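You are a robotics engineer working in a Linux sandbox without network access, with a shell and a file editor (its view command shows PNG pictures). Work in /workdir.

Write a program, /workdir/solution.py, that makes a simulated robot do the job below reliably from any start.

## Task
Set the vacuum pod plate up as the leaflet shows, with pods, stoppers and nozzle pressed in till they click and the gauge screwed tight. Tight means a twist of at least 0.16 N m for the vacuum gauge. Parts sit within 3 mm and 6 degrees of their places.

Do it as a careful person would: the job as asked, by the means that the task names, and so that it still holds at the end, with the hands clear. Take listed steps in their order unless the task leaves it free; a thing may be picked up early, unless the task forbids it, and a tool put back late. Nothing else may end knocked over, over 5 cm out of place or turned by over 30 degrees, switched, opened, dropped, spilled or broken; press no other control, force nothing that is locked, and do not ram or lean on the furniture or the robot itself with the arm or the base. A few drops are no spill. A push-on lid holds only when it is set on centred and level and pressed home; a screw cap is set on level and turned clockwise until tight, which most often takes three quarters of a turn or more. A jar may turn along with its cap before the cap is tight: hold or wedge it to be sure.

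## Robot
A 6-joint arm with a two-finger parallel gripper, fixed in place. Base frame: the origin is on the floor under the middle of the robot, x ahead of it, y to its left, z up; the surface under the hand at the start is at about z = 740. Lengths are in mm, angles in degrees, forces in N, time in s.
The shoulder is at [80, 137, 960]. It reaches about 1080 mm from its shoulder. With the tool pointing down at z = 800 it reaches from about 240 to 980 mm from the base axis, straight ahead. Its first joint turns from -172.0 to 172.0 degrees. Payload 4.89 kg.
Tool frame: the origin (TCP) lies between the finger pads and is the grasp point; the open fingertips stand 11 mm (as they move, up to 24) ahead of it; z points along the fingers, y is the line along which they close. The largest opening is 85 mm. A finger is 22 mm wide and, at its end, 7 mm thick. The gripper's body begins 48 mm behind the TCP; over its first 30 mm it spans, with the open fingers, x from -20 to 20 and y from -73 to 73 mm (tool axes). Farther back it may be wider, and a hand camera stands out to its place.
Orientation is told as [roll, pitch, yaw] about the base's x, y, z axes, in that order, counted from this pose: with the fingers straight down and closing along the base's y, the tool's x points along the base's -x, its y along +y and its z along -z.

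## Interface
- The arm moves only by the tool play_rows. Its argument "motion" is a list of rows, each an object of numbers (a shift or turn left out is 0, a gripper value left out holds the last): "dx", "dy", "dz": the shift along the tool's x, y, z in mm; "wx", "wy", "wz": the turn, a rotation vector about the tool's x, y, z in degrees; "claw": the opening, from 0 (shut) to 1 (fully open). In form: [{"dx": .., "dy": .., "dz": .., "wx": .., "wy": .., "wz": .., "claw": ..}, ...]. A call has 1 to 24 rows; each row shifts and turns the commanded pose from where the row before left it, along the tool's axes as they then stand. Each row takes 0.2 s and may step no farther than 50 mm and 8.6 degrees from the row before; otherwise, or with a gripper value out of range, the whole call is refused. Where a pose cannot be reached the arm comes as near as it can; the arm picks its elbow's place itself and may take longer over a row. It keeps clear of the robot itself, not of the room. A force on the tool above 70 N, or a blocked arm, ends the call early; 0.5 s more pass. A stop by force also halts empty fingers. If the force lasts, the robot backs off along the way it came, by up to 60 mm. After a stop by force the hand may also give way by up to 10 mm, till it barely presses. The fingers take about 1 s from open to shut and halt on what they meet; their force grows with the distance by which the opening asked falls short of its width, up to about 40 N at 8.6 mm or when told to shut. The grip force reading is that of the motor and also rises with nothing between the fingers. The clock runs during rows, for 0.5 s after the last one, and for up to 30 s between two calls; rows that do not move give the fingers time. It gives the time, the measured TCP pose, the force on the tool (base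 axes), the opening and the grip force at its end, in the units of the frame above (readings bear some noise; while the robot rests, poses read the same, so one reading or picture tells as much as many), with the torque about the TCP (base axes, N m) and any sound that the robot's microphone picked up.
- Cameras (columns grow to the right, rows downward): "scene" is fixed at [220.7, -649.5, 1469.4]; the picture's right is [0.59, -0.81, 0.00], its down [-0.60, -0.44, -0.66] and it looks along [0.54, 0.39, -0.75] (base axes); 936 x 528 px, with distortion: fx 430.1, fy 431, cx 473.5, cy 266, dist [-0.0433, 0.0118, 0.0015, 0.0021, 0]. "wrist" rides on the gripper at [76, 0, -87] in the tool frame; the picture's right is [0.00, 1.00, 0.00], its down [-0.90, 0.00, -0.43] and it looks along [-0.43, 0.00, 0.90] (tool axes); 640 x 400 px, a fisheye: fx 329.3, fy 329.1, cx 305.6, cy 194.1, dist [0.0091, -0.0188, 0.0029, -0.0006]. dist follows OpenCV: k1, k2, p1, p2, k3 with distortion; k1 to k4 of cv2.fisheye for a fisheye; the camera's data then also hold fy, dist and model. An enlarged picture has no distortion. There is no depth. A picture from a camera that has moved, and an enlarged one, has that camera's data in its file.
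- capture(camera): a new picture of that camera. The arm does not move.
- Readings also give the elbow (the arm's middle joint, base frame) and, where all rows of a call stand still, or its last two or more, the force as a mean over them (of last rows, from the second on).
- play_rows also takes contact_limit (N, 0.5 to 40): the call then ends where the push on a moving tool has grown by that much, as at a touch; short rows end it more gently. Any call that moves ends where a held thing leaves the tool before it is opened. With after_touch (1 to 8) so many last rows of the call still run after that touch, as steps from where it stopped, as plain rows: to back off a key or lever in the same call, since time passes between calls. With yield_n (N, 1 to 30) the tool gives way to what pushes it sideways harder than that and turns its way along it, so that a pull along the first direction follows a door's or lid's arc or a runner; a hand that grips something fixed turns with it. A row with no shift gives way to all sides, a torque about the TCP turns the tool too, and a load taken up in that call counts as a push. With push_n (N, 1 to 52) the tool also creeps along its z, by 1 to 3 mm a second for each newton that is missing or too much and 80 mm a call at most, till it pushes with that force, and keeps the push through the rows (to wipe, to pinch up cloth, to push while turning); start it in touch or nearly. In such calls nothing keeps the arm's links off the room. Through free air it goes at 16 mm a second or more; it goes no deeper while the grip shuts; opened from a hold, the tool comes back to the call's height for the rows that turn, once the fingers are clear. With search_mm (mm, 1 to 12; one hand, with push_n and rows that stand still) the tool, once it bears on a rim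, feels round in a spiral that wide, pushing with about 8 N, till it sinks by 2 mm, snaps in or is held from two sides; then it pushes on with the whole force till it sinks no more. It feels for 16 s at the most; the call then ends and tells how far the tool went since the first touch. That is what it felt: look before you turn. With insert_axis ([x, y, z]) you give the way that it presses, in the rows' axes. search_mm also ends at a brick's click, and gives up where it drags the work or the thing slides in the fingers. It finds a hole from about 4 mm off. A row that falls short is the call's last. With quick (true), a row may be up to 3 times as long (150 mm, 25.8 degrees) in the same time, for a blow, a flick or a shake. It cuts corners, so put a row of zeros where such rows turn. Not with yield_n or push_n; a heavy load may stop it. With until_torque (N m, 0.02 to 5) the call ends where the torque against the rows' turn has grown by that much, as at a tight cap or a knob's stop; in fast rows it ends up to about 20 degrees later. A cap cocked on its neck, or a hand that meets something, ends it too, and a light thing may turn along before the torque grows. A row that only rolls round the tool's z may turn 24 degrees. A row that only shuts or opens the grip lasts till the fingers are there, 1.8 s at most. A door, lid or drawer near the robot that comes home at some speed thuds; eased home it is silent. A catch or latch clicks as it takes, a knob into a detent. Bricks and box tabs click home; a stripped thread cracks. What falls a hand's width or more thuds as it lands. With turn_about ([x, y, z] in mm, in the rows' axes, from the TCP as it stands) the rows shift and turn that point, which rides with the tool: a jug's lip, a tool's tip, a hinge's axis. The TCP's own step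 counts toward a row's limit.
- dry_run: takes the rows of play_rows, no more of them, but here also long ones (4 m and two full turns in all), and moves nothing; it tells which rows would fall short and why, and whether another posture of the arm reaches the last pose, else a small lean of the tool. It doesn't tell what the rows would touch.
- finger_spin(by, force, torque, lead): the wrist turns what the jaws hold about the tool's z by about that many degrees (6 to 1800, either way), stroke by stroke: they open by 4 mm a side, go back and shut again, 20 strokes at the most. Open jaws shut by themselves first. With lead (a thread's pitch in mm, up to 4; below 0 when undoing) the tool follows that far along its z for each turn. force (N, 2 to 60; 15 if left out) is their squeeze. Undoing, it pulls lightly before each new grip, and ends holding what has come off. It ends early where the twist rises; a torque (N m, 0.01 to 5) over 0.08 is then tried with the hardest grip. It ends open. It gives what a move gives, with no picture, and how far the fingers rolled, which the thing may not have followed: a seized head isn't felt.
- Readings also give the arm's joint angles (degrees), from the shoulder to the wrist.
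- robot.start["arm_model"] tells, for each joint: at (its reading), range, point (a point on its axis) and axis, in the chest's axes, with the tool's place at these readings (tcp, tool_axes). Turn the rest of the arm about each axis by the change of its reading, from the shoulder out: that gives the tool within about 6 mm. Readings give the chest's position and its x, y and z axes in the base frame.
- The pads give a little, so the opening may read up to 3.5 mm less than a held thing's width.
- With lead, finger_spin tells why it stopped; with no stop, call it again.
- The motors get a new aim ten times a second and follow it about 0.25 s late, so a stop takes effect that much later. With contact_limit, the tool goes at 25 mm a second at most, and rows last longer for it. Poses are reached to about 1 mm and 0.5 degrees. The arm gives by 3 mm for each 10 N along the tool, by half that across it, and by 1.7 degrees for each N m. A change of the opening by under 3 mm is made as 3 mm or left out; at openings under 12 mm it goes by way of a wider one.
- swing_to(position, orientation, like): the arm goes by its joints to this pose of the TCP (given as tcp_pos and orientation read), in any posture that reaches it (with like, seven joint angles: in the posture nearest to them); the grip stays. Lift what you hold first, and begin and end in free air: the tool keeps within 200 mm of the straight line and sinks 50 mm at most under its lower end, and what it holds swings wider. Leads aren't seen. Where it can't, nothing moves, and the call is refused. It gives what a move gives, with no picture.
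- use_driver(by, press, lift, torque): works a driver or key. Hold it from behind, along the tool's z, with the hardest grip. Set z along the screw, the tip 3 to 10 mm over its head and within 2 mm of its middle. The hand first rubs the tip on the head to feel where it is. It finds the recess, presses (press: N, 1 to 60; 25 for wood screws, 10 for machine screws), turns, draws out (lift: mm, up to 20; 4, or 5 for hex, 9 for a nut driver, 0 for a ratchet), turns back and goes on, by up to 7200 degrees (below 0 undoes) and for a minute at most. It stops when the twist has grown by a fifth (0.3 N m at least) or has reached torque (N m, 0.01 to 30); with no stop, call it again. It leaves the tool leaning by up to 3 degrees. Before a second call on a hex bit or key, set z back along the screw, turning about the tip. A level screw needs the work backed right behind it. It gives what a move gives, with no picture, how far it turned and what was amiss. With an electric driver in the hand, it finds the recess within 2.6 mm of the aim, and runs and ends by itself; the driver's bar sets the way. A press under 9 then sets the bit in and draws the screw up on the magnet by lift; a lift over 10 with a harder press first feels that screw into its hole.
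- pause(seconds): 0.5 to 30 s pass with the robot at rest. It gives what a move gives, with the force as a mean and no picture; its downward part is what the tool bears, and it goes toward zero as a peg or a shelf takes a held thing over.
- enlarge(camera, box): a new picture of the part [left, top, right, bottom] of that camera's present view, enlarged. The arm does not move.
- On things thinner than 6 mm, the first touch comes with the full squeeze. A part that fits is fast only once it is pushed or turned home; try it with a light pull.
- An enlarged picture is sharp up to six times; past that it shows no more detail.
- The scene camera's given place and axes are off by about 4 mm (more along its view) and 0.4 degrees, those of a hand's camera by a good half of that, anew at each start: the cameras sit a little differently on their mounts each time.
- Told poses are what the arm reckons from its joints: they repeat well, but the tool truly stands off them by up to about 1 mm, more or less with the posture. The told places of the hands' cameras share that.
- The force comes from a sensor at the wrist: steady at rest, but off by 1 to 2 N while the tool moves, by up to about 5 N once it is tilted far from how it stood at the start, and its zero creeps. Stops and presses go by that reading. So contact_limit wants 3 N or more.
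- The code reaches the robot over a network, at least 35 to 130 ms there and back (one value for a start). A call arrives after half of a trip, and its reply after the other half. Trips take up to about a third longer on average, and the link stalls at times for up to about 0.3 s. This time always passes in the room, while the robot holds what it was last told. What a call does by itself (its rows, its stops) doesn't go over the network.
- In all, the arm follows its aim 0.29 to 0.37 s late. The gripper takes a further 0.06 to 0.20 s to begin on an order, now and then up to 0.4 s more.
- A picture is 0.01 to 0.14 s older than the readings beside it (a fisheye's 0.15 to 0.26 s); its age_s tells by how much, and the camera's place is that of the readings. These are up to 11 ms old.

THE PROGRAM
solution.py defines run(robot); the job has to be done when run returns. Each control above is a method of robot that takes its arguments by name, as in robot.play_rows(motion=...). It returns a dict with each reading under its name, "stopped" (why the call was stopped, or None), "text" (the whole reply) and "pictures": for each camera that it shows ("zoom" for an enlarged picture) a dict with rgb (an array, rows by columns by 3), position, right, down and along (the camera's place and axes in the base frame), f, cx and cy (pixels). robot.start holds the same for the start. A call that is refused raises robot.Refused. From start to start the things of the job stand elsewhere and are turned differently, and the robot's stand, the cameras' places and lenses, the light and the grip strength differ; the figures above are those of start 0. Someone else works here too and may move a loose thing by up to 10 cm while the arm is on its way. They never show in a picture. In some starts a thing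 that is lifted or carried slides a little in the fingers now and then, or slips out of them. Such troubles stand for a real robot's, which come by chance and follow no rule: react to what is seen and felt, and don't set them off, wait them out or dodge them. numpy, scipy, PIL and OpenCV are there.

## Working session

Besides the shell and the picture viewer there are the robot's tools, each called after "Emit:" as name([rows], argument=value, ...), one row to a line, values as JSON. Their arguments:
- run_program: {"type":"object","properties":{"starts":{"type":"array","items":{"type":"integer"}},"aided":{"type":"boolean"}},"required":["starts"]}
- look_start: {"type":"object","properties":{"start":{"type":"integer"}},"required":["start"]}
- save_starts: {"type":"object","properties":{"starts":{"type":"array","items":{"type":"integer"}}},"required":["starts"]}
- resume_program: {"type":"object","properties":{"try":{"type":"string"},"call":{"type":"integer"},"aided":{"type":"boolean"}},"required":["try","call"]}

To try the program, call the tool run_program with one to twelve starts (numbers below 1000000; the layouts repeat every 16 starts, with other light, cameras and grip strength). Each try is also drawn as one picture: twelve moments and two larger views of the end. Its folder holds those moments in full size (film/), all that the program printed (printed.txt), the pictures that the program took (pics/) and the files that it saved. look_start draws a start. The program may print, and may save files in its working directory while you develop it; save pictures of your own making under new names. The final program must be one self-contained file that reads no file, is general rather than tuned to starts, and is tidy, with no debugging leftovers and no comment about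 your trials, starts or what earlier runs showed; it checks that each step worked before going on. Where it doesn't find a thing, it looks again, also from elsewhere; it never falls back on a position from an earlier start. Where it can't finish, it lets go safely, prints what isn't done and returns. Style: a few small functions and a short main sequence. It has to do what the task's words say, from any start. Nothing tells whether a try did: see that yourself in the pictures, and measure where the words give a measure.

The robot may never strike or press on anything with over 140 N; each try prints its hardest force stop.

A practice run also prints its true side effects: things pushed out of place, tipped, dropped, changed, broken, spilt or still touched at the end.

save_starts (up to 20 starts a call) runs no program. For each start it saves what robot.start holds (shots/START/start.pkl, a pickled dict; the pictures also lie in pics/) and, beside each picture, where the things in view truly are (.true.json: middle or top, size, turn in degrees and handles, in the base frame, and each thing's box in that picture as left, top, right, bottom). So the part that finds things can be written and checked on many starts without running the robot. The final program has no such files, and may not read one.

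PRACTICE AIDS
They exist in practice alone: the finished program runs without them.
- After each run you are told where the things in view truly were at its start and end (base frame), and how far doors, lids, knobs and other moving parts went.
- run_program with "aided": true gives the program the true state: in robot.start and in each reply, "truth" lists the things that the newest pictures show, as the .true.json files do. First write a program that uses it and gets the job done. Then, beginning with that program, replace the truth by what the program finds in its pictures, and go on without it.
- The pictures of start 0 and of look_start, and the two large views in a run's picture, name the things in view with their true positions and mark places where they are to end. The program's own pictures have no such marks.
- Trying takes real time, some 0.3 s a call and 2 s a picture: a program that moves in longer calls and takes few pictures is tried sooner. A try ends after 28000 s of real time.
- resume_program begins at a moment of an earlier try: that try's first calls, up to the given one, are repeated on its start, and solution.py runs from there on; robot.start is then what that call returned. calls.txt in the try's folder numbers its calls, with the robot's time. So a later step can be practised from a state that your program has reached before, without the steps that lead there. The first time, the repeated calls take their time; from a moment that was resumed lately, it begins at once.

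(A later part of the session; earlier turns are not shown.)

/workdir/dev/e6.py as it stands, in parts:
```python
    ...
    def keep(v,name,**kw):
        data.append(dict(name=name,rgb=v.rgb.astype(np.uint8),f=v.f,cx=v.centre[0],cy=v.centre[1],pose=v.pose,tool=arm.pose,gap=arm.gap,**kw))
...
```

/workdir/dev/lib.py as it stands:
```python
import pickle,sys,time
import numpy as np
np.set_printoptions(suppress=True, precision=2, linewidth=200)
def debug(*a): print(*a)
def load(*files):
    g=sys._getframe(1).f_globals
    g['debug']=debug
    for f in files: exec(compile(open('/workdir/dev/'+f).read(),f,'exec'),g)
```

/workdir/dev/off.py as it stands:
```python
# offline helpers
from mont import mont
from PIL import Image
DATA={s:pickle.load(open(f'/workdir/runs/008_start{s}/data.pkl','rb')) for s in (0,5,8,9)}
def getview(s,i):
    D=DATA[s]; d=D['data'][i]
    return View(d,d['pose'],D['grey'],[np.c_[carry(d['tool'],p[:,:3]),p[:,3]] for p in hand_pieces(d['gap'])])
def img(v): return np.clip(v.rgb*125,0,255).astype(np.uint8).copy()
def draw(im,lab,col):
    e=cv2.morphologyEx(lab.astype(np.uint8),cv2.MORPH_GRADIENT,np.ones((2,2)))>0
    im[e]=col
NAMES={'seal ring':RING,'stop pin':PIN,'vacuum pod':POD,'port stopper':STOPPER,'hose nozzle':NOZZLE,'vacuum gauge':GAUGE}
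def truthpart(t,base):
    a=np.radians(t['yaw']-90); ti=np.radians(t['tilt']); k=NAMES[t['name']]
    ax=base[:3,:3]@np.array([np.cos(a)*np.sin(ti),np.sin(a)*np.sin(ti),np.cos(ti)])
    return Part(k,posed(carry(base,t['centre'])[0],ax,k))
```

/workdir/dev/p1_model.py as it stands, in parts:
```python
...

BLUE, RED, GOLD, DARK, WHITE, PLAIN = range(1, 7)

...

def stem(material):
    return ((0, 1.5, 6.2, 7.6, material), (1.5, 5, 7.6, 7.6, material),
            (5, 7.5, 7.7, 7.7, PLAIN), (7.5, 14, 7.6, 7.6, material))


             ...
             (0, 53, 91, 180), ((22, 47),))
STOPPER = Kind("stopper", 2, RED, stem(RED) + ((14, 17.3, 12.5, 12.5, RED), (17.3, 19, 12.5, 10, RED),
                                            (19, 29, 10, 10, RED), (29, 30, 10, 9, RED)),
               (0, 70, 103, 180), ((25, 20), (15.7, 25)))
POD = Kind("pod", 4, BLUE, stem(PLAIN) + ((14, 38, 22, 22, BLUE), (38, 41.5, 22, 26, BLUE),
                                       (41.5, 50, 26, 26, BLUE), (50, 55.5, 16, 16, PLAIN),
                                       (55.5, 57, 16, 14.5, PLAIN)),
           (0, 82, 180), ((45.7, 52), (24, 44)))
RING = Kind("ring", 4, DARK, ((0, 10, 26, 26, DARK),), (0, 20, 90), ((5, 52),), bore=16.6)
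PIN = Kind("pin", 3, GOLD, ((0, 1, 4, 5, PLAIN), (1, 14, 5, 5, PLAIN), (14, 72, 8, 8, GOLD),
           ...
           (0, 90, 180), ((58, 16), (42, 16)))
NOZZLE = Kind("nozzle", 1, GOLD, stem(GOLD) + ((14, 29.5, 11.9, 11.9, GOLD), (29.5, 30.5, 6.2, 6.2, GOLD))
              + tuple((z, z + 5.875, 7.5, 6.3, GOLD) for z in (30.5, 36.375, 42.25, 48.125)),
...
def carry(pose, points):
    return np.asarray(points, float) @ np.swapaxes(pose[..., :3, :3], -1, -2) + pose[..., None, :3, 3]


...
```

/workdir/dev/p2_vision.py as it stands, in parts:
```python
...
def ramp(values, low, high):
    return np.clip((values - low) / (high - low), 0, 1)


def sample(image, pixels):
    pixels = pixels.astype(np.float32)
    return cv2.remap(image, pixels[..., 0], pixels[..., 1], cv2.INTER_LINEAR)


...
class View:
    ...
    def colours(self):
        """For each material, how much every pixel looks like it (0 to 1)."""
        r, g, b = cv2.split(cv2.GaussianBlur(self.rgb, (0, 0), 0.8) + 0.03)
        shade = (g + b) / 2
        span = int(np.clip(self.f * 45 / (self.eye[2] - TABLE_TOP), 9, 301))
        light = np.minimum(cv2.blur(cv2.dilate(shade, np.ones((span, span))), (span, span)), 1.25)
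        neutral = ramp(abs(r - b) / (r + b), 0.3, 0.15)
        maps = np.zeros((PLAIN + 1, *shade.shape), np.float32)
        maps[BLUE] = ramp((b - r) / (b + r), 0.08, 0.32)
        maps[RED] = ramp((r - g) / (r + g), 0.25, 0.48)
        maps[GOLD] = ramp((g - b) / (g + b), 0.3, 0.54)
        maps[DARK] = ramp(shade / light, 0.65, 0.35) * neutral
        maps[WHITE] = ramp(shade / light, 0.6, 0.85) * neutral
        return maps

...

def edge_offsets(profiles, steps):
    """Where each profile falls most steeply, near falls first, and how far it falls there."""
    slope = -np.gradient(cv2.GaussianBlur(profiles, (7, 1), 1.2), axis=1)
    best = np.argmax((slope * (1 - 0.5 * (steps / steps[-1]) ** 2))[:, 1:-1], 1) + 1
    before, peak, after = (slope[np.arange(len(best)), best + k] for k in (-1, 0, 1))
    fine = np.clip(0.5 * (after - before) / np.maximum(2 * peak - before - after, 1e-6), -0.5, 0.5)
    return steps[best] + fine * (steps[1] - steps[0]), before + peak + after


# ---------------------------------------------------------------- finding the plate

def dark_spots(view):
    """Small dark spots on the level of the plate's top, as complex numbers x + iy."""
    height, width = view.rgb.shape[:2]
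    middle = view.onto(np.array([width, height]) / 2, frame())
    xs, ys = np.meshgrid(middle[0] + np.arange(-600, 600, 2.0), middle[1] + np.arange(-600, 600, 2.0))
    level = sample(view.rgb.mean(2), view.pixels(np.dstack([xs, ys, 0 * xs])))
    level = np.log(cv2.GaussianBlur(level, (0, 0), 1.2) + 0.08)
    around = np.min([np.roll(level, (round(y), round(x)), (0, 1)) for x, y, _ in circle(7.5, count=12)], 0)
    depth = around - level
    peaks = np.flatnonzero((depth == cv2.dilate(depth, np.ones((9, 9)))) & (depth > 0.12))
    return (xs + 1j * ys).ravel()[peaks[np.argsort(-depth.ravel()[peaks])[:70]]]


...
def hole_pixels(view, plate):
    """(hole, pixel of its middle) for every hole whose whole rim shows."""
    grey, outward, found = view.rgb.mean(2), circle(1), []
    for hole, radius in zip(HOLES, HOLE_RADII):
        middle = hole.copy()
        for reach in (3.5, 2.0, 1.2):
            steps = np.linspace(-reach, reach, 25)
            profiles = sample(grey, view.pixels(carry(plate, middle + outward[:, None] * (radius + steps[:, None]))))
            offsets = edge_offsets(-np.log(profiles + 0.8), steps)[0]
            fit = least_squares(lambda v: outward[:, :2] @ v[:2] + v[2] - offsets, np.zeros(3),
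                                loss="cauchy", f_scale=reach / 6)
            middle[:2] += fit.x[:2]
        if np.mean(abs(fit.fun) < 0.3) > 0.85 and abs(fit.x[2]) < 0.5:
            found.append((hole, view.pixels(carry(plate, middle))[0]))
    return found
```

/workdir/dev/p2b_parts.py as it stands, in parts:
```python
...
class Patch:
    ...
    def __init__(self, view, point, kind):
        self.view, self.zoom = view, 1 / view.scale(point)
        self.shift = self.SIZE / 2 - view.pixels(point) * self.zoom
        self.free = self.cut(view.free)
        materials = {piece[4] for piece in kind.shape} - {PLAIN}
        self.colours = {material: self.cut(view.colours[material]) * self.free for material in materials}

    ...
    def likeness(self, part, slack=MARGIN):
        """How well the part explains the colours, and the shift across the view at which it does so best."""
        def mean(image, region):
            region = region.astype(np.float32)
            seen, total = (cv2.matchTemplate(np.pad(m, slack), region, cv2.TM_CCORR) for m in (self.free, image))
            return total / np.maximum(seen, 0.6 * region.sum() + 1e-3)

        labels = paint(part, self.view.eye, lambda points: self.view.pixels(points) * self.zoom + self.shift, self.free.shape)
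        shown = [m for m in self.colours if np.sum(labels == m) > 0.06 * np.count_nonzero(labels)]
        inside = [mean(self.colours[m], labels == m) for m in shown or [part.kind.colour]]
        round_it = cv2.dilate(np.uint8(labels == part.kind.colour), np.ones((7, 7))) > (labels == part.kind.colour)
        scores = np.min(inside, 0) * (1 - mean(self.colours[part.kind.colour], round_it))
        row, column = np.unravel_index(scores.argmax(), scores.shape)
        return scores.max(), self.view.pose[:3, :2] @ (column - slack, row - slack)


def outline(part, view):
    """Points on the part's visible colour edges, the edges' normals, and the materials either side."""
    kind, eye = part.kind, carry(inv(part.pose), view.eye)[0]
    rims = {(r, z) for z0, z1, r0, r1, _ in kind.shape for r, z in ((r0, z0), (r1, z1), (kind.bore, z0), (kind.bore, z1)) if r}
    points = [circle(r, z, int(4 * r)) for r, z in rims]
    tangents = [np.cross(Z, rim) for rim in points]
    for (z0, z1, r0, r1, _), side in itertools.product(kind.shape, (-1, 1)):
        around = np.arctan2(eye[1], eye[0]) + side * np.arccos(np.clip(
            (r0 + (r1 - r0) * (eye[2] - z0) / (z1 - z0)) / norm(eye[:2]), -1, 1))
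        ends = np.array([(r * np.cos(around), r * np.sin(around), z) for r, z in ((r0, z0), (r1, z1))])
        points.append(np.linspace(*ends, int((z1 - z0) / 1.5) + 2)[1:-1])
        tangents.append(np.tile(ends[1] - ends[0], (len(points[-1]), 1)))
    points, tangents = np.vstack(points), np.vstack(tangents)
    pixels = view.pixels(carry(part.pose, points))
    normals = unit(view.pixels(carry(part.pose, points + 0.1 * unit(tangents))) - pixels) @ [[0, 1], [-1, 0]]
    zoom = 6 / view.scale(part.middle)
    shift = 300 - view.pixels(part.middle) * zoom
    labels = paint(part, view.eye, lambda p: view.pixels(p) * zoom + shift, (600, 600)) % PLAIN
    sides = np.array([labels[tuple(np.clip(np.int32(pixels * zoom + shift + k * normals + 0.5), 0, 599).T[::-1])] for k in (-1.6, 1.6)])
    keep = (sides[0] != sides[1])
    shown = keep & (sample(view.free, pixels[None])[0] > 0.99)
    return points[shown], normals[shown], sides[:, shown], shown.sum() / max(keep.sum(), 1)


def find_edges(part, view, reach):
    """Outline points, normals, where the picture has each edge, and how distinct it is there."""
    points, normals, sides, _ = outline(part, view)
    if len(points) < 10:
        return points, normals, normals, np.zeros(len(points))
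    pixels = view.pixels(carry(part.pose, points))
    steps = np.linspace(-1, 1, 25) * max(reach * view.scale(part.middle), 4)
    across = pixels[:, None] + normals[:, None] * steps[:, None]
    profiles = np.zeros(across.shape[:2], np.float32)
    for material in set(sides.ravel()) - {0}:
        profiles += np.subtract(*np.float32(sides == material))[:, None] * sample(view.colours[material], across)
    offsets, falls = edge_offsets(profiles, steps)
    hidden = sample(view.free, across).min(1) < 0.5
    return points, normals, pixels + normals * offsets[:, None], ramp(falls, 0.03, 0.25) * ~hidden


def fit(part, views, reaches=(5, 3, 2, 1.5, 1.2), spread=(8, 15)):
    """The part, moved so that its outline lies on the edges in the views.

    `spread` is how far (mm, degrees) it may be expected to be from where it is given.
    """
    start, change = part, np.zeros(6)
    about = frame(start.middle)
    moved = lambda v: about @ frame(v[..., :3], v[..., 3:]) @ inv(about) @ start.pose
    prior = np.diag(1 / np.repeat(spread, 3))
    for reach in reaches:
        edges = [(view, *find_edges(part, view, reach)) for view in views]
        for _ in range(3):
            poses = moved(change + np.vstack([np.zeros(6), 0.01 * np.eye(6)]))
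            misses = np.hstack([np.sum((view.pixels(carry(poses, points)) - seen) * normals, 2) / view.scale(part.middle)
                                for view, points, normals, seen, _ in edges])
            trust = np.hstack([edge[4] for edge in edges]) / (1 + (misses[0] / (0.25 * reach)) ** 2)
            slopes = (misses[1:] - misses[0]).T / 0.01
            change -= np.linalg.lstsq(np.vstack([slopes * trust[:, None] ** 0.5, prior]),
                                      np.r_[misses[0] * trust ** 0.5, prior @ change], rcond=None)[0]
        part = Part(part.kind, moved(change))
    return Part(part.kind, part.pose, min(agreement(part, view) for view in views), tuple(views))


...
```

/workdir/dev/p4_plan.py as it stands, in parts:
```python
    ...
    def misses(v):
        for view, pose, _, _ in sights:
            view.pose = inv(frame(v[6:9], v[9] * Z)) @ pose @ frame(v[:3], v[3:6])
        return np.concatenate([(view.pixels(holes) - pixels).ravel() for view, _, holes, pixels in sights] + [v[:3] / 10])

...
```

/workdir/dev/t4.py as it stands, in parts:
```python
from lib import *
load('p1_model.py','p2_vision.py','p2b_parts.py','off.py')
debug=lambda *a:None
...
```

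View /tmp/m.png

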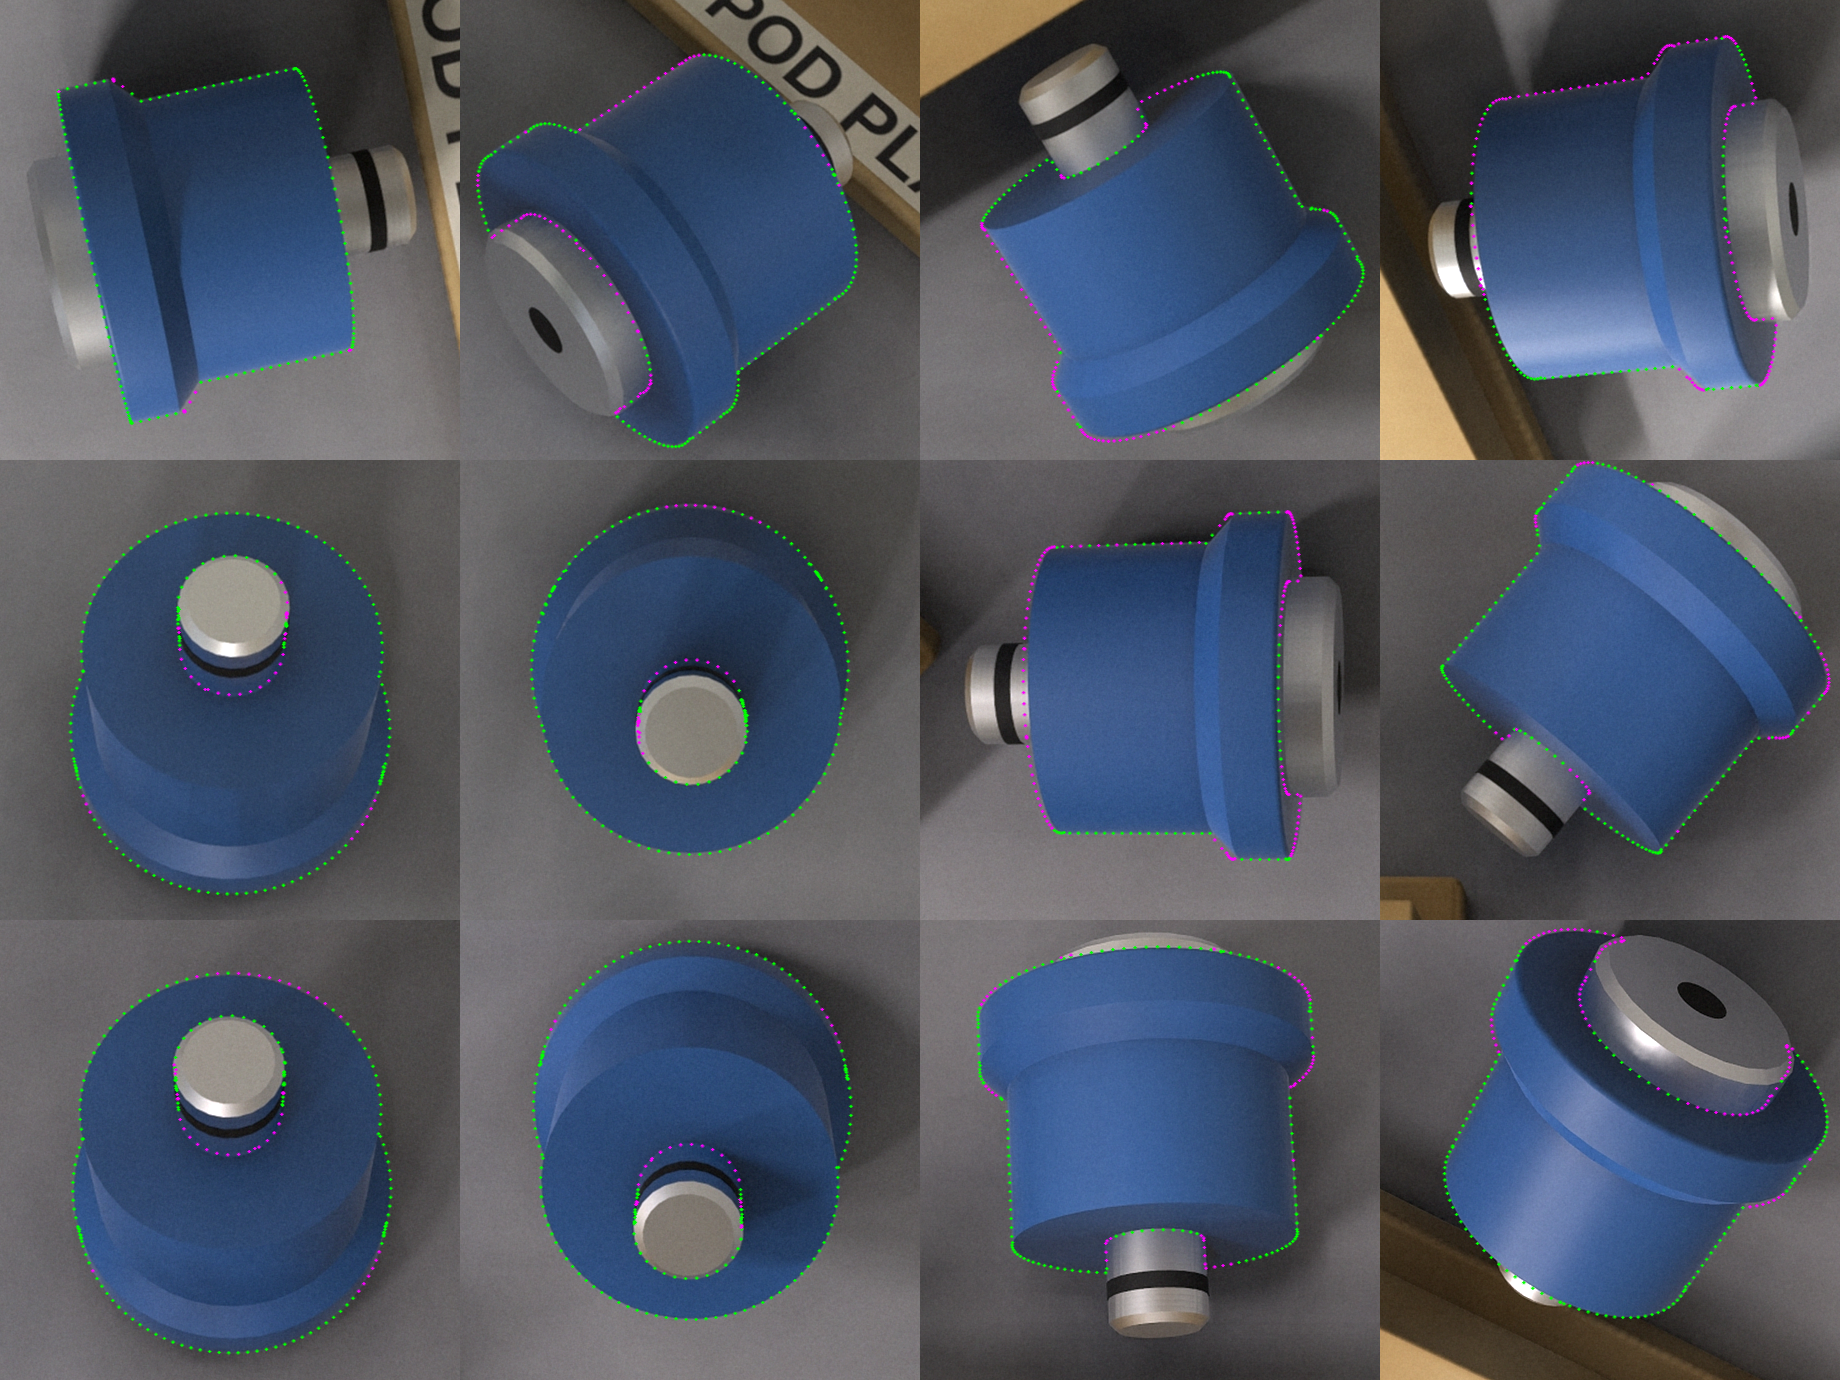

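```bash
cd /workdir/dev; python3 t4.py stopper; cp /tmp/m.png /tmp/m1.png; python3 t4.py nozzle; cp /tmp/m.png /tmp/m2.png;  python3 t4.py gauge; cp /tmp/m.png /tmp/m3.png; python3 t4.py ring; python3 - <<'EOF'
from PIL import Image
a=Image.open('/tmp/m1.png').crop((0,0,1840,920)); b=Image.open('/tmp/m2.png').crop((0,0,1840,460)); c=Image.open('/tmp/m3.png')
M=Image.new('RGB',(1840,1380)); M.paste(a,(0,0)); M.paste(b,(0,920)); M.save('/tmp/m1.png')
d=Image.open('/tmp/m.png').crop((0,0,1840,920)); M=Image.new('RGB',(1840,1840)); M.paste(c,(0,0)); M.paste(d,(0,920)); M.resize((1500,1500)).save('/tmp/m2.png')
EOF
```

```text
0 9 truth tilt 0 fit 0.7 match 0.64 err [-0.1  0.1 -1.1] bias [-0.1  -0.18] | singles [('0.93', 0, 2.1), ('0.59', 68, 5.8), ('0.92', 4, 1.4)] 1.1
0 12 truth tilt 103 fit 103.0 match 0.79 err [0.7 0.3 0.1] bias [-0.03 -0.19] | singles [('0.79', 0, 1.8), ('0.87', 2, 7.5), ('0.62', 4, 1.0)] 1.2
5 15 truth tilt 0 fit 0.3 match 0.85 err [-0.4  0.5 -0.6] bias [-0.17 -0.17] | singles [('0.94', 0, 2.5), ('0.86', 0, 2.9), ('0.91', 1, 0.8)] 1.1
5 21 truth tilt 72 fit 72.6 match 0.88 err [-0.   0.8 -0.6] bias [-0.1  -0.15] | singles [('0.92', 1, 0.5), ('0.89', 0, 2.7), ('0.75', 2, 2.6)] 1.1
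8 6 truth tilt 0 fit 0.2 match 0.86 err [-0.6  0.4 -0.4] bias [-0.15 -0.13] | singles [('0.88', 0, 1.9), ('0.94', 0, 2.4), ('0.85', 0, 0.9)] 1.1
8 12 truth tilt 0 fit 0.8 match 0.88 err [-0.9  0.2  0.8] bias [-0.19 -0.2 ] | singles [('0.91', 0, 2.8), ('0.93', 1, 3.3), ('0.90', 0, 2.0)] 1.1
9 6 truth tilt 0 fit 0.5 match 0.81 err [ 0.1  0.8 -0.6] bias [-0.2  -0.15] | singles [('0.82', 0, 1.0), ('0.94', 0, 2.9), ('0.73', 1, 0.7)] 1.0
9 15 truth tilt 0 fit 1.3 match 0.76 err [ 0.2  0.9 -0.5] bias [-0.11 -0.01] | singles [('0.94', 1, 3.0), ('0.76', 0, 3.5), ('0.91', 0, 1.6)] 1.0
0 15 truth tilt 91 fit 90.8 match 0.82 err [ 0.4 -0.4 -1.1] bias [-0.17 -0.23] | singles [('0.85', 1, 2.0), ('0.83', 0, 0.9), ('0.71', 7, 7.3)] 0.9
5 18 truth tilt 91 fit 91.0 match 0.76 err [ 0.2  0.7 -0.9] bias [-0.28 -0.22] | singles [('0.80', 1, 4.5), ('0.87', 4, 4.9), ('0.65', 1, 5.0)] 0.9
8 9 truth tilt 91 fit 91.1 match 0.73 err [ 0.2  1.  -0.4] bias [-0.22 -0.21] | singles [('0.88', 3, 4.4), ('0.74', 0, 0.4), ('0.81', 2, 6.7)] 0.9
9 12 truth tilt 91 fit 85.6 match 0.54 err [-0.6 -0.3  1.6] bias [-0.32 -0.62] | singles [('0.69', 1, 8.2), ('0.64', 0, 3.2), ('0.55', 4, 13.8)] 0.9
0 18 truth tilt 0 fit 0.8 match 0.49 err [-0.2 -0.1 -0.3] bias [-0.29 -0.27] | singles [('0.51', 0, 2.9), ('0.74', 0, 2.5), ('0.54', 3, 1.5)] 1.1
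5 12 truth tilt 0 fit 0.1 match 0.46 err [-0.6  0.3 -0.8] bias [-0.25 -0.2 ] | singles [None, ('0.71', 0, 1.8), None] 1.0
8 24 truth tilt 53 fit 53.1 match 0.71 err [-0.9  0.1 -0.7] bias [-0.02 -0.21] | singles [('0.71', 0, 1.6), ('0.68', 0, 2.9), ('0.61', 1, 3.3)] 1.3
9 18 truth tilt 91 fit 90.7 match 0.48 err [-0.2  0.2 -1.1] bias [-0.1  -0.17] | singles [('0.41', 20, 13.2), ('0.54', 0, 2.6), ('0.44', 17, 15.2)] 1.3
0 6 truth tilt 20 fit 19.8 match 0.71 err [ 0.4 -0.1 -0.3] bias [-0.07 -0.06] | singles [('0.72', 0, 1.8), ('0.80', 0, 0.7), ('0.64', 1, 4.6)] 0.8
0 21 truth tilt 0 fit 1.1 match 0.88 err [-0.  -0.2 -0.2] bias [-0.15 -0.22] | singles [('0.95', 2, 2.3), ('0.88', 3, 2.7), ('0.82', 5, 6.8)] 0.8
0 24 truth tilt 17 fit 18.2 match 0.63 err [-0.2  0.2 -0.8] bias [-0.03  0.04] | singles [('0.70', 1, 1.6), ('0.63', 3, 0.3), ('0.63', 0, 3.9)] 0.8
5 6 truth tilt 17 fit 16.5 match 0.78 err [ 0.2  0.7 -0.8] bias [ 0.04 -0.02] | singles [('0.77', 0, 0.0), ('0.81', 0, 0.2), ('0.66', 0, 0.6)] 0.7
5 9 truth tilt 0 fit 1.4 match 0.72 err [ 0.1  0.7 -0.8] bias [-0.03 -0.11] | singles [('0.82', 0, 1.0), ('0.73', 1, 1.1), ('0.69', 1, 1.7)] 0.7
8 15 truth tilt 0 fit 0.7 match 0.73 err [-0.7  0.5 -0.2] bias [-0.06 -0.1 ] | singles [('0.94', 2, 1.7), ('0.74', 0, 1.8), ('0.84', 6, 4.4)] 0.7
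8 18 truth tilt 18 fit 18.7 match 0.76 err [-0.8  0.  -0.3] bias [-0.03 -0.04] | singles [('0.77', 0, 0.9), ('0.75', 2, 0.4), ('0.72', 1, 2.8)] 0.7
8 21 truth tilt 19 fit 19.3 match 0.67 err [-0.6 -0.3 -0.6] bias [0.07 0.01] | singles [('0.68', 3, 0.4), ('0.75', 0, 0.9), ('0.70', 8, 0.6)] 0.7
9 9 truth tilt 0 fit 1.3 match 0.74 err [ 0.6  0.8 -0.6] bias [-0.07 -0.03] | singles [('0.94', 1, 1.2), ('0.78', 1, 3.2), ('0.81', 5, 2.6)] 0.7
9 21 truth tilt 21 fit 21.1 match 0.72 err [-0.1  1.2 -1. ] bias [-0.03 -0.04] | singles [('0.73', 0, 1.0), ('0.72', 1, 0.3), ('0.54', 0, 6.2)] 0.7
```

View /tmp/m1.png

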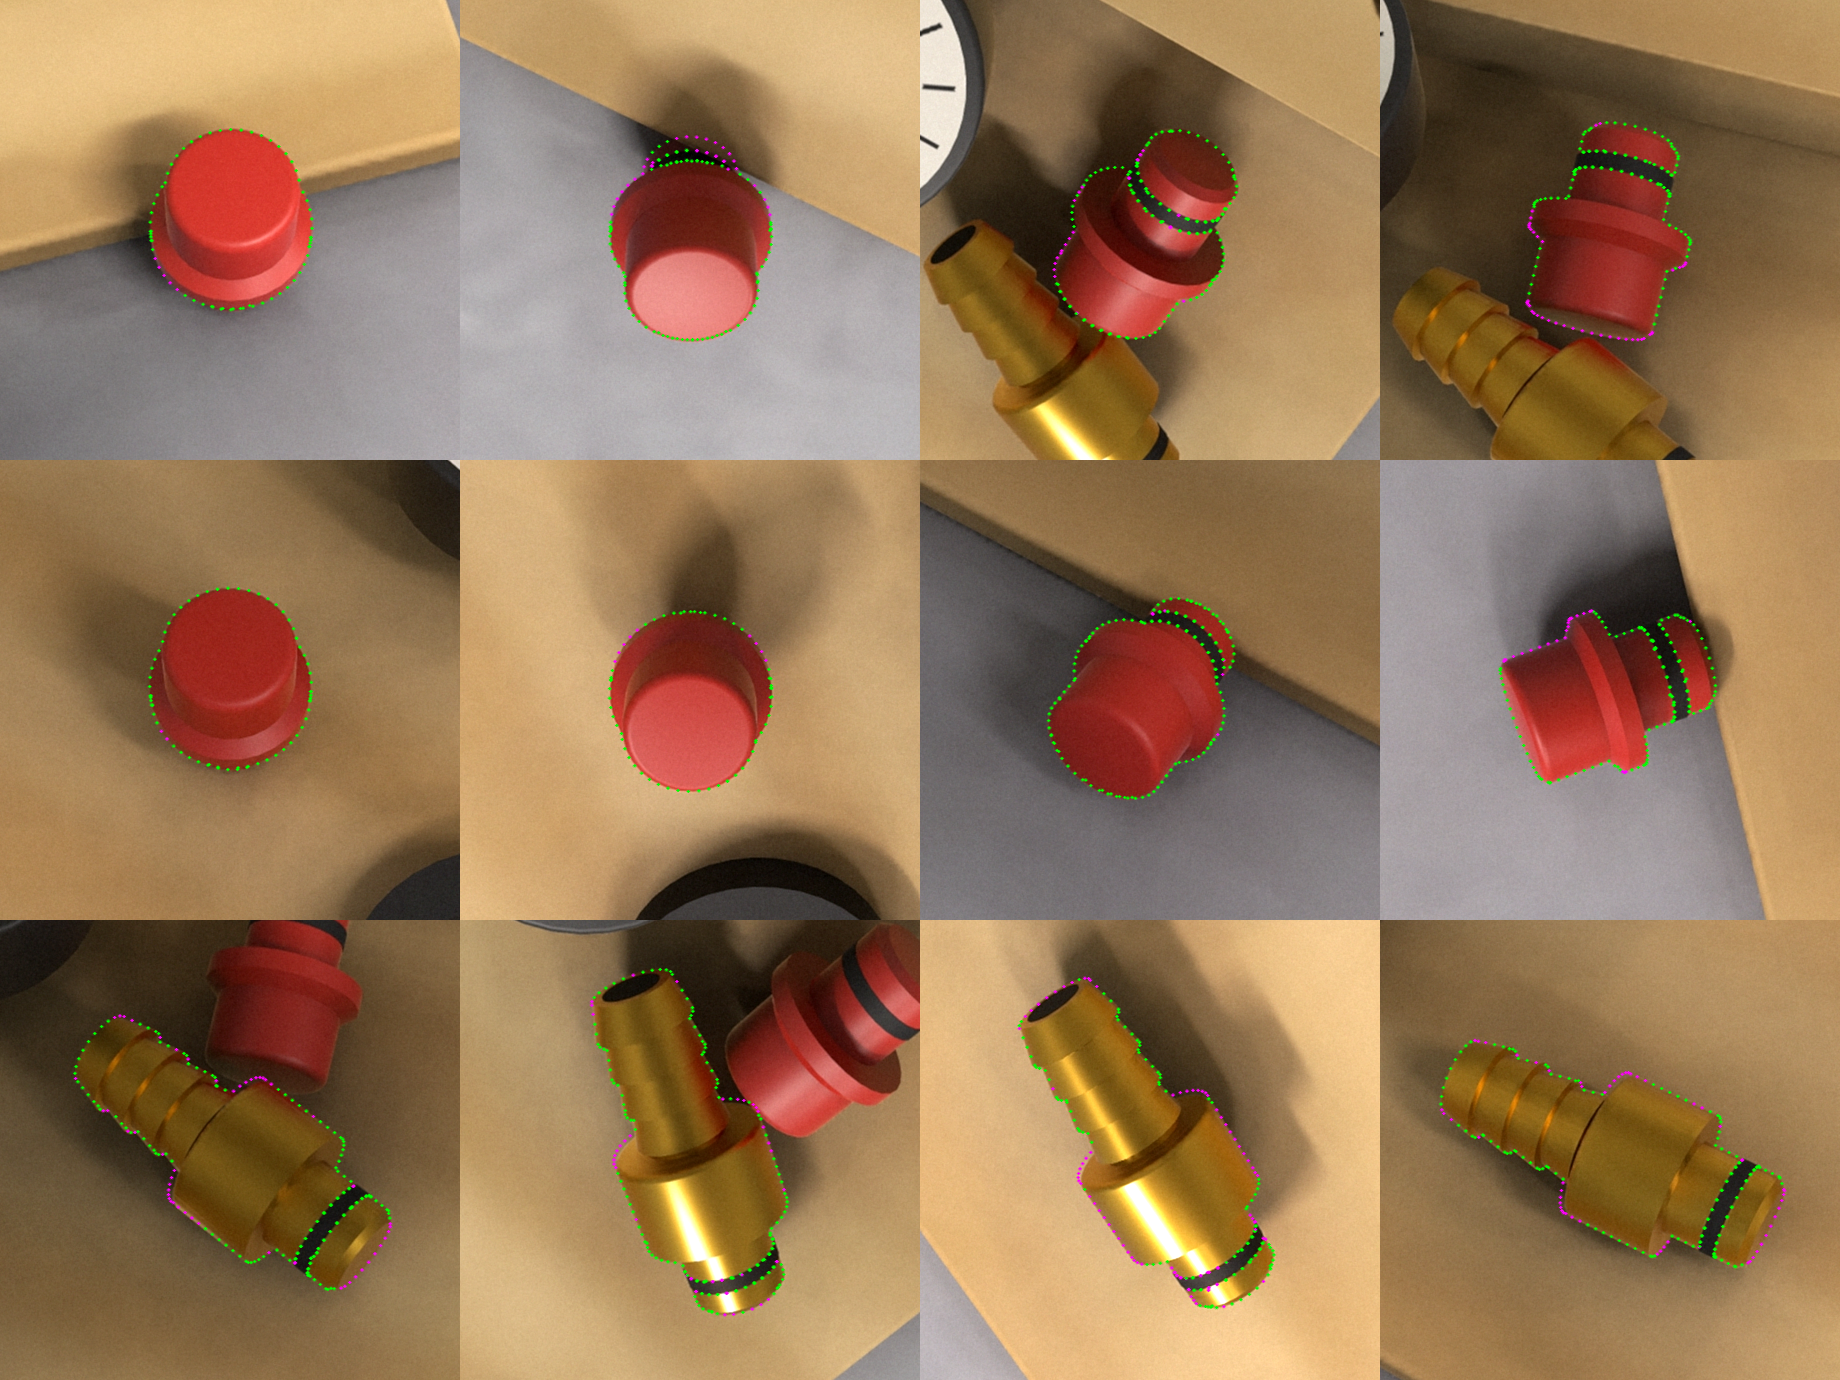

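View /tmp/m2.png

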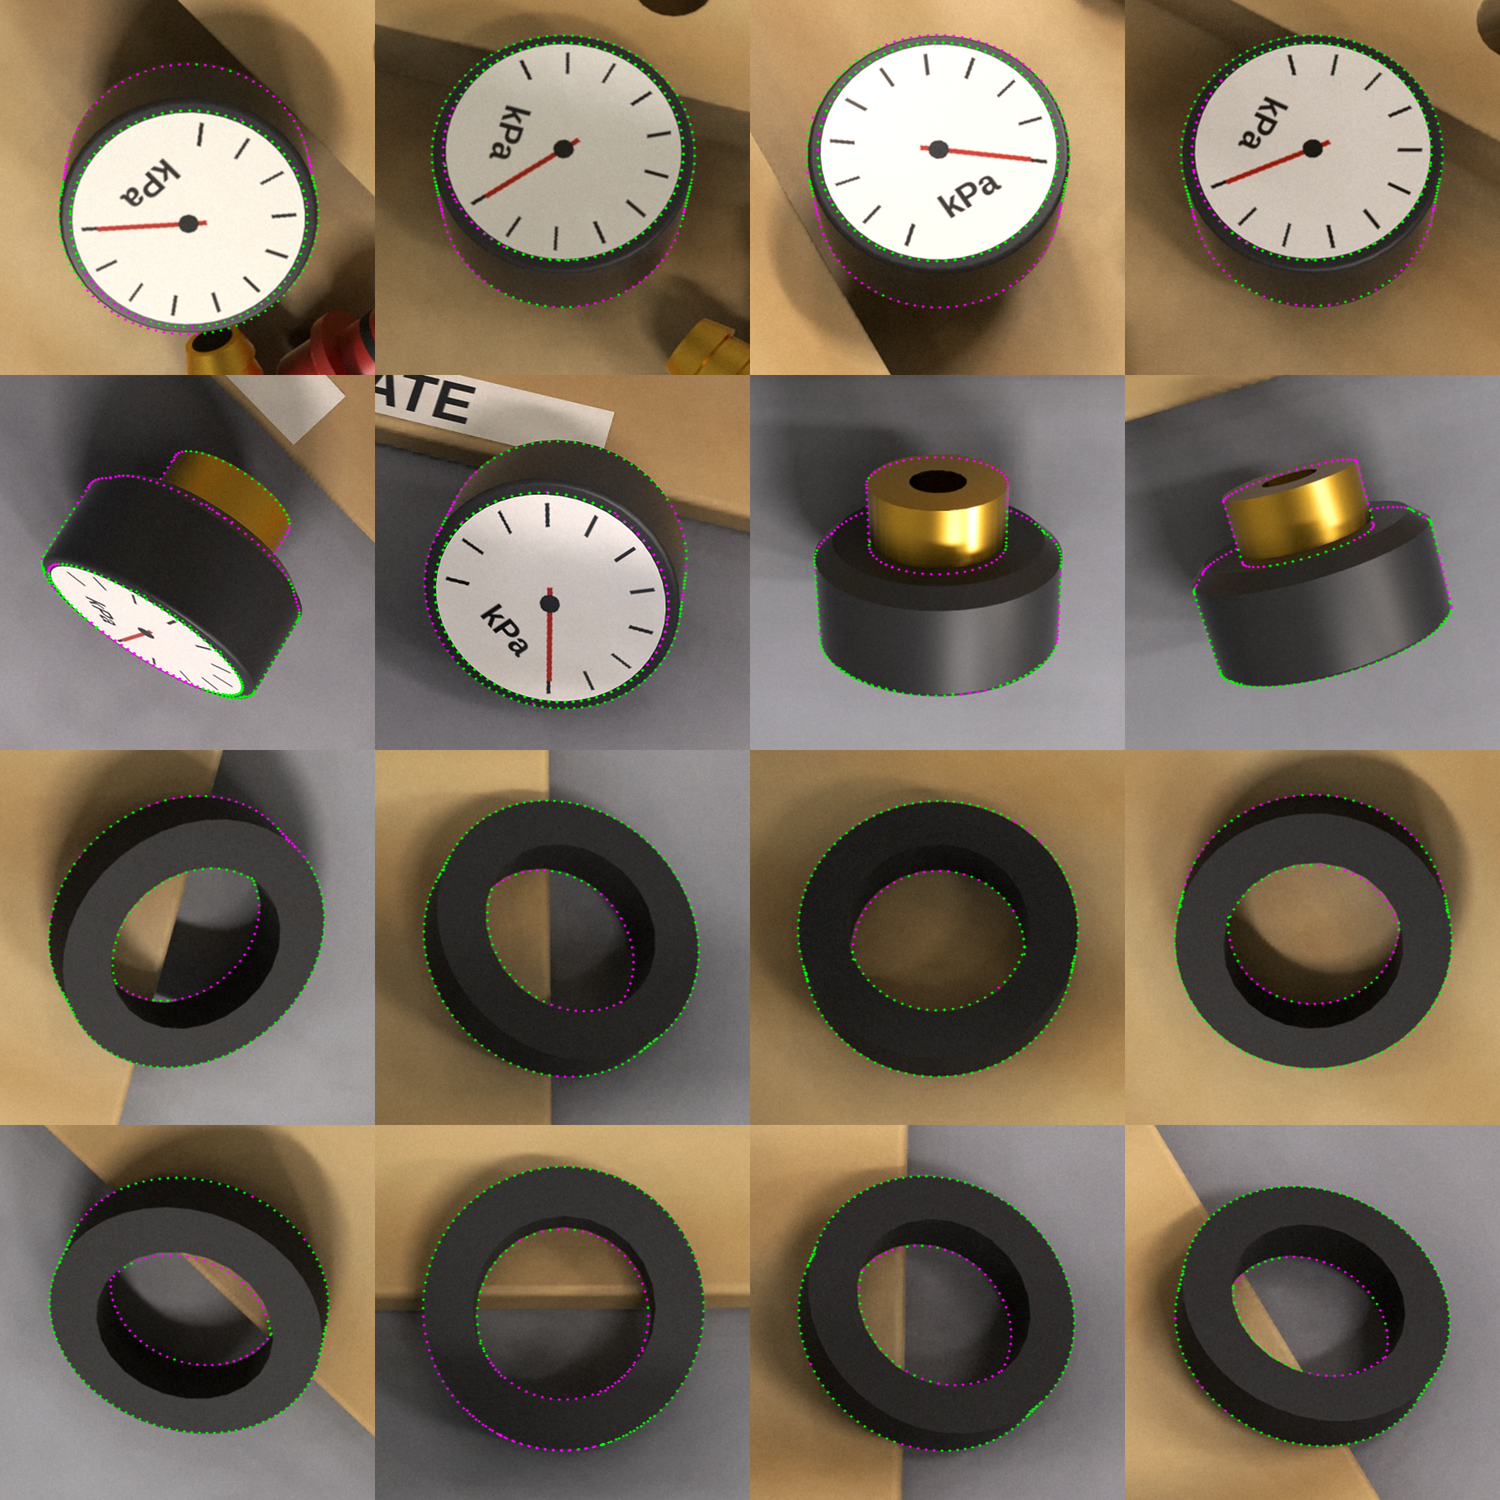

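```bash
cd /workdir/dev; python3 - <<'EOF'
s=open('p2_vision.py').read()
old=s[s.index("def edge_offsets"):s.index("# ---------------------------------------------------------------- finding the plate")]
new='''def slopes(profiles):
    return np.gradient(cv2.GaussianBlur(profiles, (7, 1), 1.2), axis=1)


def peaks(values, steps):
    """Where each row peaks, near peaks first, and how high."""
    best = np.argmax((values * (1 - 0.5 * (steps / steps[-1]) ** 2))[:, 1:-1], 1) + 1
    before, peak, after = (values[np.arange(len(best)), best + k] for k in (-1, 0, 1))
    fine = np.clip(0.5 * (after - before) / np.maximum(2 * peak - before - after, 1e-6), -0.5, 0.5)
    return steps[best] + fine * (steps[1] - steps[0]), peak


'''
s=s.replace(old,new)
s=s.replace("edge_offsets(-np.log(profiles + 0.8), steps)[0]","peaks(slopes(np.log(profiles + 0.8)), steps)[0]")
s=s.replace("peaks = np.flatnonzero((depth","spots = np.flatnonzero((depth").replace("[peaks[np.argsort(-depth.ravel()[peaks])[:70]]]","[spots[np.argsort(-depth.ravel()[spots])[:70]]]")
s=s.replace("neutral = ramp(abs(r - b) / (r + b), 0.3, 0.15)","neutral = ramp(abs(r - b) / (r + b), 0.36, 0.16)")
s=s.replace("np.zeros((PLAIN + 1, *shade.shape)","np.zeros((MIRROR + 1, *shade.shape)")
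open('p2_vision.py','w').write(s)
s=open('p1_model.py').read()
s=s.replace("WHITE, PLAIN = range(1, 7)","WHITE, PLAIN, MIRROR = range(1, 8)")
s=s.replace("(0, 20, 90)","(0, 20, 45)")
s=s.replace("(50, 55.5, 16, 16, PLAIN)","(50, 55.5, 16, 16, MIRROR)")
s=s.replace('''def stem(material):
    return ((0, 1.5, 6.2, 7.6, material), (1.5, 5, 7.6, 7.6, material),
            (5, 7.5, 7.7, 7.7, PLAIN), (7.5, 14, 7.6, 7.6, material))''','''def stem(tip, side):
    return (0, 1.5, 6.2, 7.6, tip), (1.5, 5, 7.6, 7.6, side), (5, 7.5, 7.7, 7.7, PLAIN), (7.5, 14, 7.6, 7.6, side)''')
s=s.replace("stem(RED)","stem(RED, RED)").replace("stem(GOLD)","stem(GOLD, GOLD)").replace("stem(PLAIN)","stem(PLAIN, MIRROR)")
open('p1_model.py','w').write(s)
s=open('p2b_parts.py').read()
s=s.replace("- {PLAIN}","- {PLAIN, MIRROR}")
s=s.replace('''        shown = [m for m in self.colours if np.sum(labels == m) > 0.06 * np.count_nonzero(labels)]
        inside = [mean(self.colours[m], labels == m) for m in shown or [part.kind.colour]]
        round_it = cv2.dilate(np.uint8(labels == part.kind.colour), np.ones((7, 7))) > (labels == part.kind.colour)
        scores = np.min(inside, 0) * (1 - mean(self.colours[part.kind.colour], round_it))
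''','''        own = labels == part.kind.colour
        scores = 1 - mean(self.colours[part.kind.colour], cv2.dilate(np.uint8(own), np.ones((7, 7))) > (own | (labels == MIRROR)))
        for material, colour in self.colours.items():
            share = np.sum(labels == material) / np.isin(labels, list(self.colours)).sum()
            scores *= np.maximum(mean(colour, labels == material), 0.001) ** share
''')
s=s.replace(", (600, 600)) % PLAIN",", (600, 600))")
s=s.replace('''    keep = (sides[0] != sides[1])
    shown = keep & (sample(view.free, pixels[None])[0] > 0.99)
    return points[shown], normals[shown], sides[:, shown], shown.sum() / max(keep.sum(), 1)''','''    shown = (sides[0] != sides[1]) & (sides.max(0) != MIRROR) & (sample(view.free, pixels[None])[0] > 0.99)
    return points[shown], normals[shown], sides[:, shown]''')
old=s[s.index("    points, normals, sides, _ = outline"):s.index("def fit(")]
new='''    points, normals, sides = outline(part, view)
    if len(points) < 10:
        return points, normals, normals, np.zeros(len(points))
    pixels, scale = view.pixels(carry(part.pose, points)), view.scale(part.middle)
    steps = np.linspace(-1, 1, 25) * max(reach * scale, 3)
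    across = pixels[:, None] + normals[:, None] * steps[:, None]
    tints = np.log(sum(sample(view.rgb, across + k * normals[:, None, ::-1] * (1, -1)) for k in (-1.5, 0, 1.5)) + 0.6)
    change = slopes(tints)
    evidence = norm(change, axis=2) / (steps[1] - steps[0]) * max(0.3 * scale, 1)
    if reach > 1.6:
        expected = sum(np.subtract(*np.float32(sides == m))[:, None] * sample(view.colours[m], across) for m in set(sides.ravel()))
        evidence *= 0.3 + ramp(-slopes(expected), 0, 0.1)
    offsets, strength = peaks(evidence, steps)
    hidden = sample(view.free, across).min(1) < 0.5
    return points, normals, pixels + normals * offsets[:, None], ramp(strength, 0.02, 0.08) * ~hidden


'''
s=s.replace(old,new)
s=s.replace("slopes = (misses[1:]","rates = (misses[1:]").replace("np.vstack([slopes * trust","np.vstack([rates * trust")
s=s.replace("reaches=(5, 3, 2, 1.5, 1.2)","reaches=(5, 3, 2, 1.5, 1)")
open('p2b_parts.py','w').write(s)
EOF
for k in pod stopper nozzle gauge ring; do python3 t4.py $k; cp /tmp/m.png /tmp/m_$k.png; done
```

```text
0 27 truth tilt 82 fit 82.4 match 0.91 err [ 0.1  0.6 -1.7] bias [0.01 0.17] | singles [('0.94', 0, 0.7), ('0.91', 0, 2.7), ('0.93', 0, 0.9)] 1.0
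0 30 truth tilt 82 fit 82.3 match 0.86 err [ 0.1  0.7 -1.1] bias [-0.04 -0.08] | singles [('0.93', 0, 0.8), ('0.87', 0, 0.6), ('0.90', 1, 1.5)] 1.0
0 33 truth tilt 180 fit 179.9 match 0.93 err [-0.2 -0.1 -0.6] bias [-0.03 -0.03] | singles [('0.93', 0, 0.5), ('0.94', 0, 0.9), ('0.92', 0, 1.1)] 0.8
5 24 truth tilt 82 fit 82.1 match 0.91 err [-0.4  0.7 -1.2] bias [-0.03  0.02] | singles [('0.91', 0, 0.9), ('0.94', 0, 0.7), ('0.90', 0, 3.4)] 0.8
5 27 truth tilt 180 fit 180.0 match 0.94 err [0.  0.8 0.1] bias [-0.12 -0.07] | singles [('0.94', 0, 1.6), ('0.94', 0, 0.9), ('0.94', 0, 2.2)] 0.9
8 27 truth tilt 82 fit 81.7 match 0.91 err [-0.3 -0.1 -0.9] bias [-0.08  0.01] | singles [('0.93', 0, 0.6), ('0.89', 1, 1.9), ('0.90', 0, 1.3)] 0.9
9 24 truth tilt 180 fit 179.8 match 0.92 err [-1.2  1.3  0.3] bias [-0.11 -0.11] | singles [('0.93', 0, 1.5), ('0.95', 0, 1.2), ('0.91', 0, 1.7)] 0.9
0 9 truth tilt 0 fit 0.7 match 0.70 err [-0.1 -0.  -1. ] bias [-0.06 -0.04] | singles [('0.93', 0, 0.7), ('0.63', 67, 5.3), ('0.89', 0, 1.6)] 1.2
0 12 truth tilt 103 fit 102.5 match 0.82 err [ 0.6  0.3 -0.1] bias [ 0.03 -0.02] | singles [('0.81', 0, 1.3), ('0.86', 0, 0.4), ('0.77', 1, 0.8)] 1.2
5 15 truth tilt 0 fit 0.3 match 0.87 err [-0.4  0.5 -0.6] bias [-0.09 -0.09] | singles [('0.91', 0, 1.8), ('0.87', 0, 1.5), ('0.89', 0, 2.8)] 1.1
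5 21 truth tilt 72 fit 72.2 match 0.89 err [-0.1  0.7 -0.6] bias [-0.02 -0.01] | singles [('0.93', 1, 0.3), ('0.89', 0, 0.5), ('0.90', 2, 0.9)] 1.2
8 6 truth tilt 0 fit 0.4 match 0.87 err [-0.6  0.4 -0.5] bias [-0.03 -0.03] | singles [('0.88', 0, 1.1), ('0.93', 0, 1.3), ('0.85', 1, 0.6)] 1.1
8 12 truth tilt 0 fit 0.9 match 0.85 err [-0.9  0.2  0.7] bias [-0.09 -0.13] | singles [('0.90', 3, 2.3), ('0.86', 0, 2.1), ('0.86', 0, 2.7)] 1.1
9 6 truth tilt 0 fit 0.3 match 0.84 err [ 0.1  0.8 -0.7] bias [-0.13 -0.06] | singles [('0.85', 0, 2.1), ('0.93', 0, 1.6), ('0.81', 1, 0.3)] 1.1
9 15 truth tilt 0 fit 1.0 match 0.78 err [ 0.   0.8 -0.6] bias [-0.04 -0.01] | singles [('0.93', 1, 1.6), ('0.78', 0, 1.2), ('0.90', 1, 0.9)] 1.1
0 15 truth tilt 91 fit 91.1 match 0.85 err [ 0.4 -0.4 -1.3] bias [ 0. -0.] | singles [('0.89', 0, 0.3), ('0.86', 0, 1.1), ('0.84', 2, 3.6)] 1.0
5 18 truth tilt 91 fit 91.3 match 0.84 err [ 0.2  0.6 -1. ] bias [-0.01  0.01] | singles [('0.85', 0, 0.9), ('0.87', 0, 0.0), ('0.80', 0, 2.6)] 1.0
8 9 truth tilt 91 fit 91.3 match 0.79 err [ 0.2  1.  -0.5] bias [-0.06  0.01] | singles [('0.88', 0, 0.4), ('0.82', 0, 1.8), ('0.87', 1, 2.1)] 0.9
9 12 truth tilt 91 fit 90.9 match 0.81 err [-0.1  0.3  0.2] bias [-0.04 -0.03] | singles [('0.84', 2, 3.2), ('0.83', 0, 0.2), ('0.81', 7, 5.2)] 0.9
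0 18 truth tilt 0 fit 0.4 match 0.82 err [-0.4  0.1 -0.5] bias [-0.31 -0.32] | singles [('0.80', 1, 2.6), ('0.80', 0, 1.8), ('0.81', 0, 2.1)] 1.7
5 12 truth tilt 0 fit 0.5 match 0.82 err [-0.7  0.3 -1. ] bias [-0.24 -0.23] | singles [('0.81', 0, 1.9), ('0.76', 1, 3.6), ('0.84', 0, 3.1)] 1.8
8 24 truth tilt 53 fit 53.2 match 0.77 err [-0.9  0.1 -0.7] bias [ 0.01 -0.2 ] | singles [('0.87', 0, 1.0), ('0.70', 0, 3.7), ('0.88', 0, 2.7)] 1.8
9 18 truth tilt 91 fit 92.4 match 0.65 err [-0.2  1.  -0. ] bias [-0.07 -0.06] | singles [('0.65', 0, 1.0), ('0.67', 0, 0.7), ('0.68', 0, 1.8)] 1.8
0 6 truth tilt 20 fit 19.2 match 0.77 err [ 0.3 -0.2 -0.3] bias [-0.05 -0.08] | singles [('0.77', 0, 0.8), ('0.83', 1, 1.0), ('0.74', 0, 2.9)] 0.7
0 21 truth tilt 0 fit 0.8 match 0.87 err [-0.1 -0.1 -0.3] bias [-0.07 -0.08] | singles [('0.92', 1, 1.3), ('0.87', 1, 1.1), ('0.89', 2, 3.4)] 0.8
0 24 truth tilt 17 fit 17.2 match 0.76 err [-0.1  0.3 -0.8] bias [0.01 0.04] | singles [('0.76', 0, 0.6), ('0.75', 2, 0.2), ('0.57', 0, 7.1)] 0.7
5 6 truth tilt 17 fit 16.5 match 0.83 err [ 0.2  0.7 -0.7] bias [ 0.01 -0.01] | singles [('0.82', 0, 0.1), ('0.86', 0, 0.1), ('0.79', 0, 1.4)] 0.7
5 9 truth tilt 0 fit 1.5 match 0.81 err [ 0.1  0.6 -0.7] bias [-0.03 -0.06] | singles [('0.86', 0, 0.8), ('0.81', 1, 1.0), ('0.84', 1, 2.5)] 0.7
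8 15 truth tilt 0 fit 0.4 match 0.82 err [-0.7  0.4 -0.3] bias [0.02 0.01] | singles [('0.93', 1, 0.5), ('0.80', 0, 0.5), ('0.90', 2, 2.1)] 0.7
8 18 truth tilt 18 fit 18.1 match 0.78 err [-0.7  0.1 -0.3] bias [-0.   -0.04] | singles [('0.81', 0, 0.3), ('0.78', 1, 0.5), ('0.80', 0, 1.1)] 0.8
8 21 truth tilt 19 fit 18.9 match 0.78 err [-0.6 -0.3 -0.6] bias [ 0.12 -0.  ] | singles [('0.78', 1, 0.4), ('0.77', 0, 4.0), ('0.75', 2, 0.7)] 0.8
9 9 truth tilt 0 fit 0.7 match 0.78 err [ 0.6  0.9 -0.8] bias [0.04 0.08] | singles [('0.91', 0, 0.4), ('0.78', 0, 1.3), ('0.88', 1, 1.5)] 0.8
9 21 truth tilt 21 fit 21.1 match 0.77 err [-0.1  1.2 -0.9] bias [-0.01  0.05] | singles [('0.79', 0, 2.1), ('0.76', 1, 0.7), ('0.77', 0, 0.6)] 0.8
```

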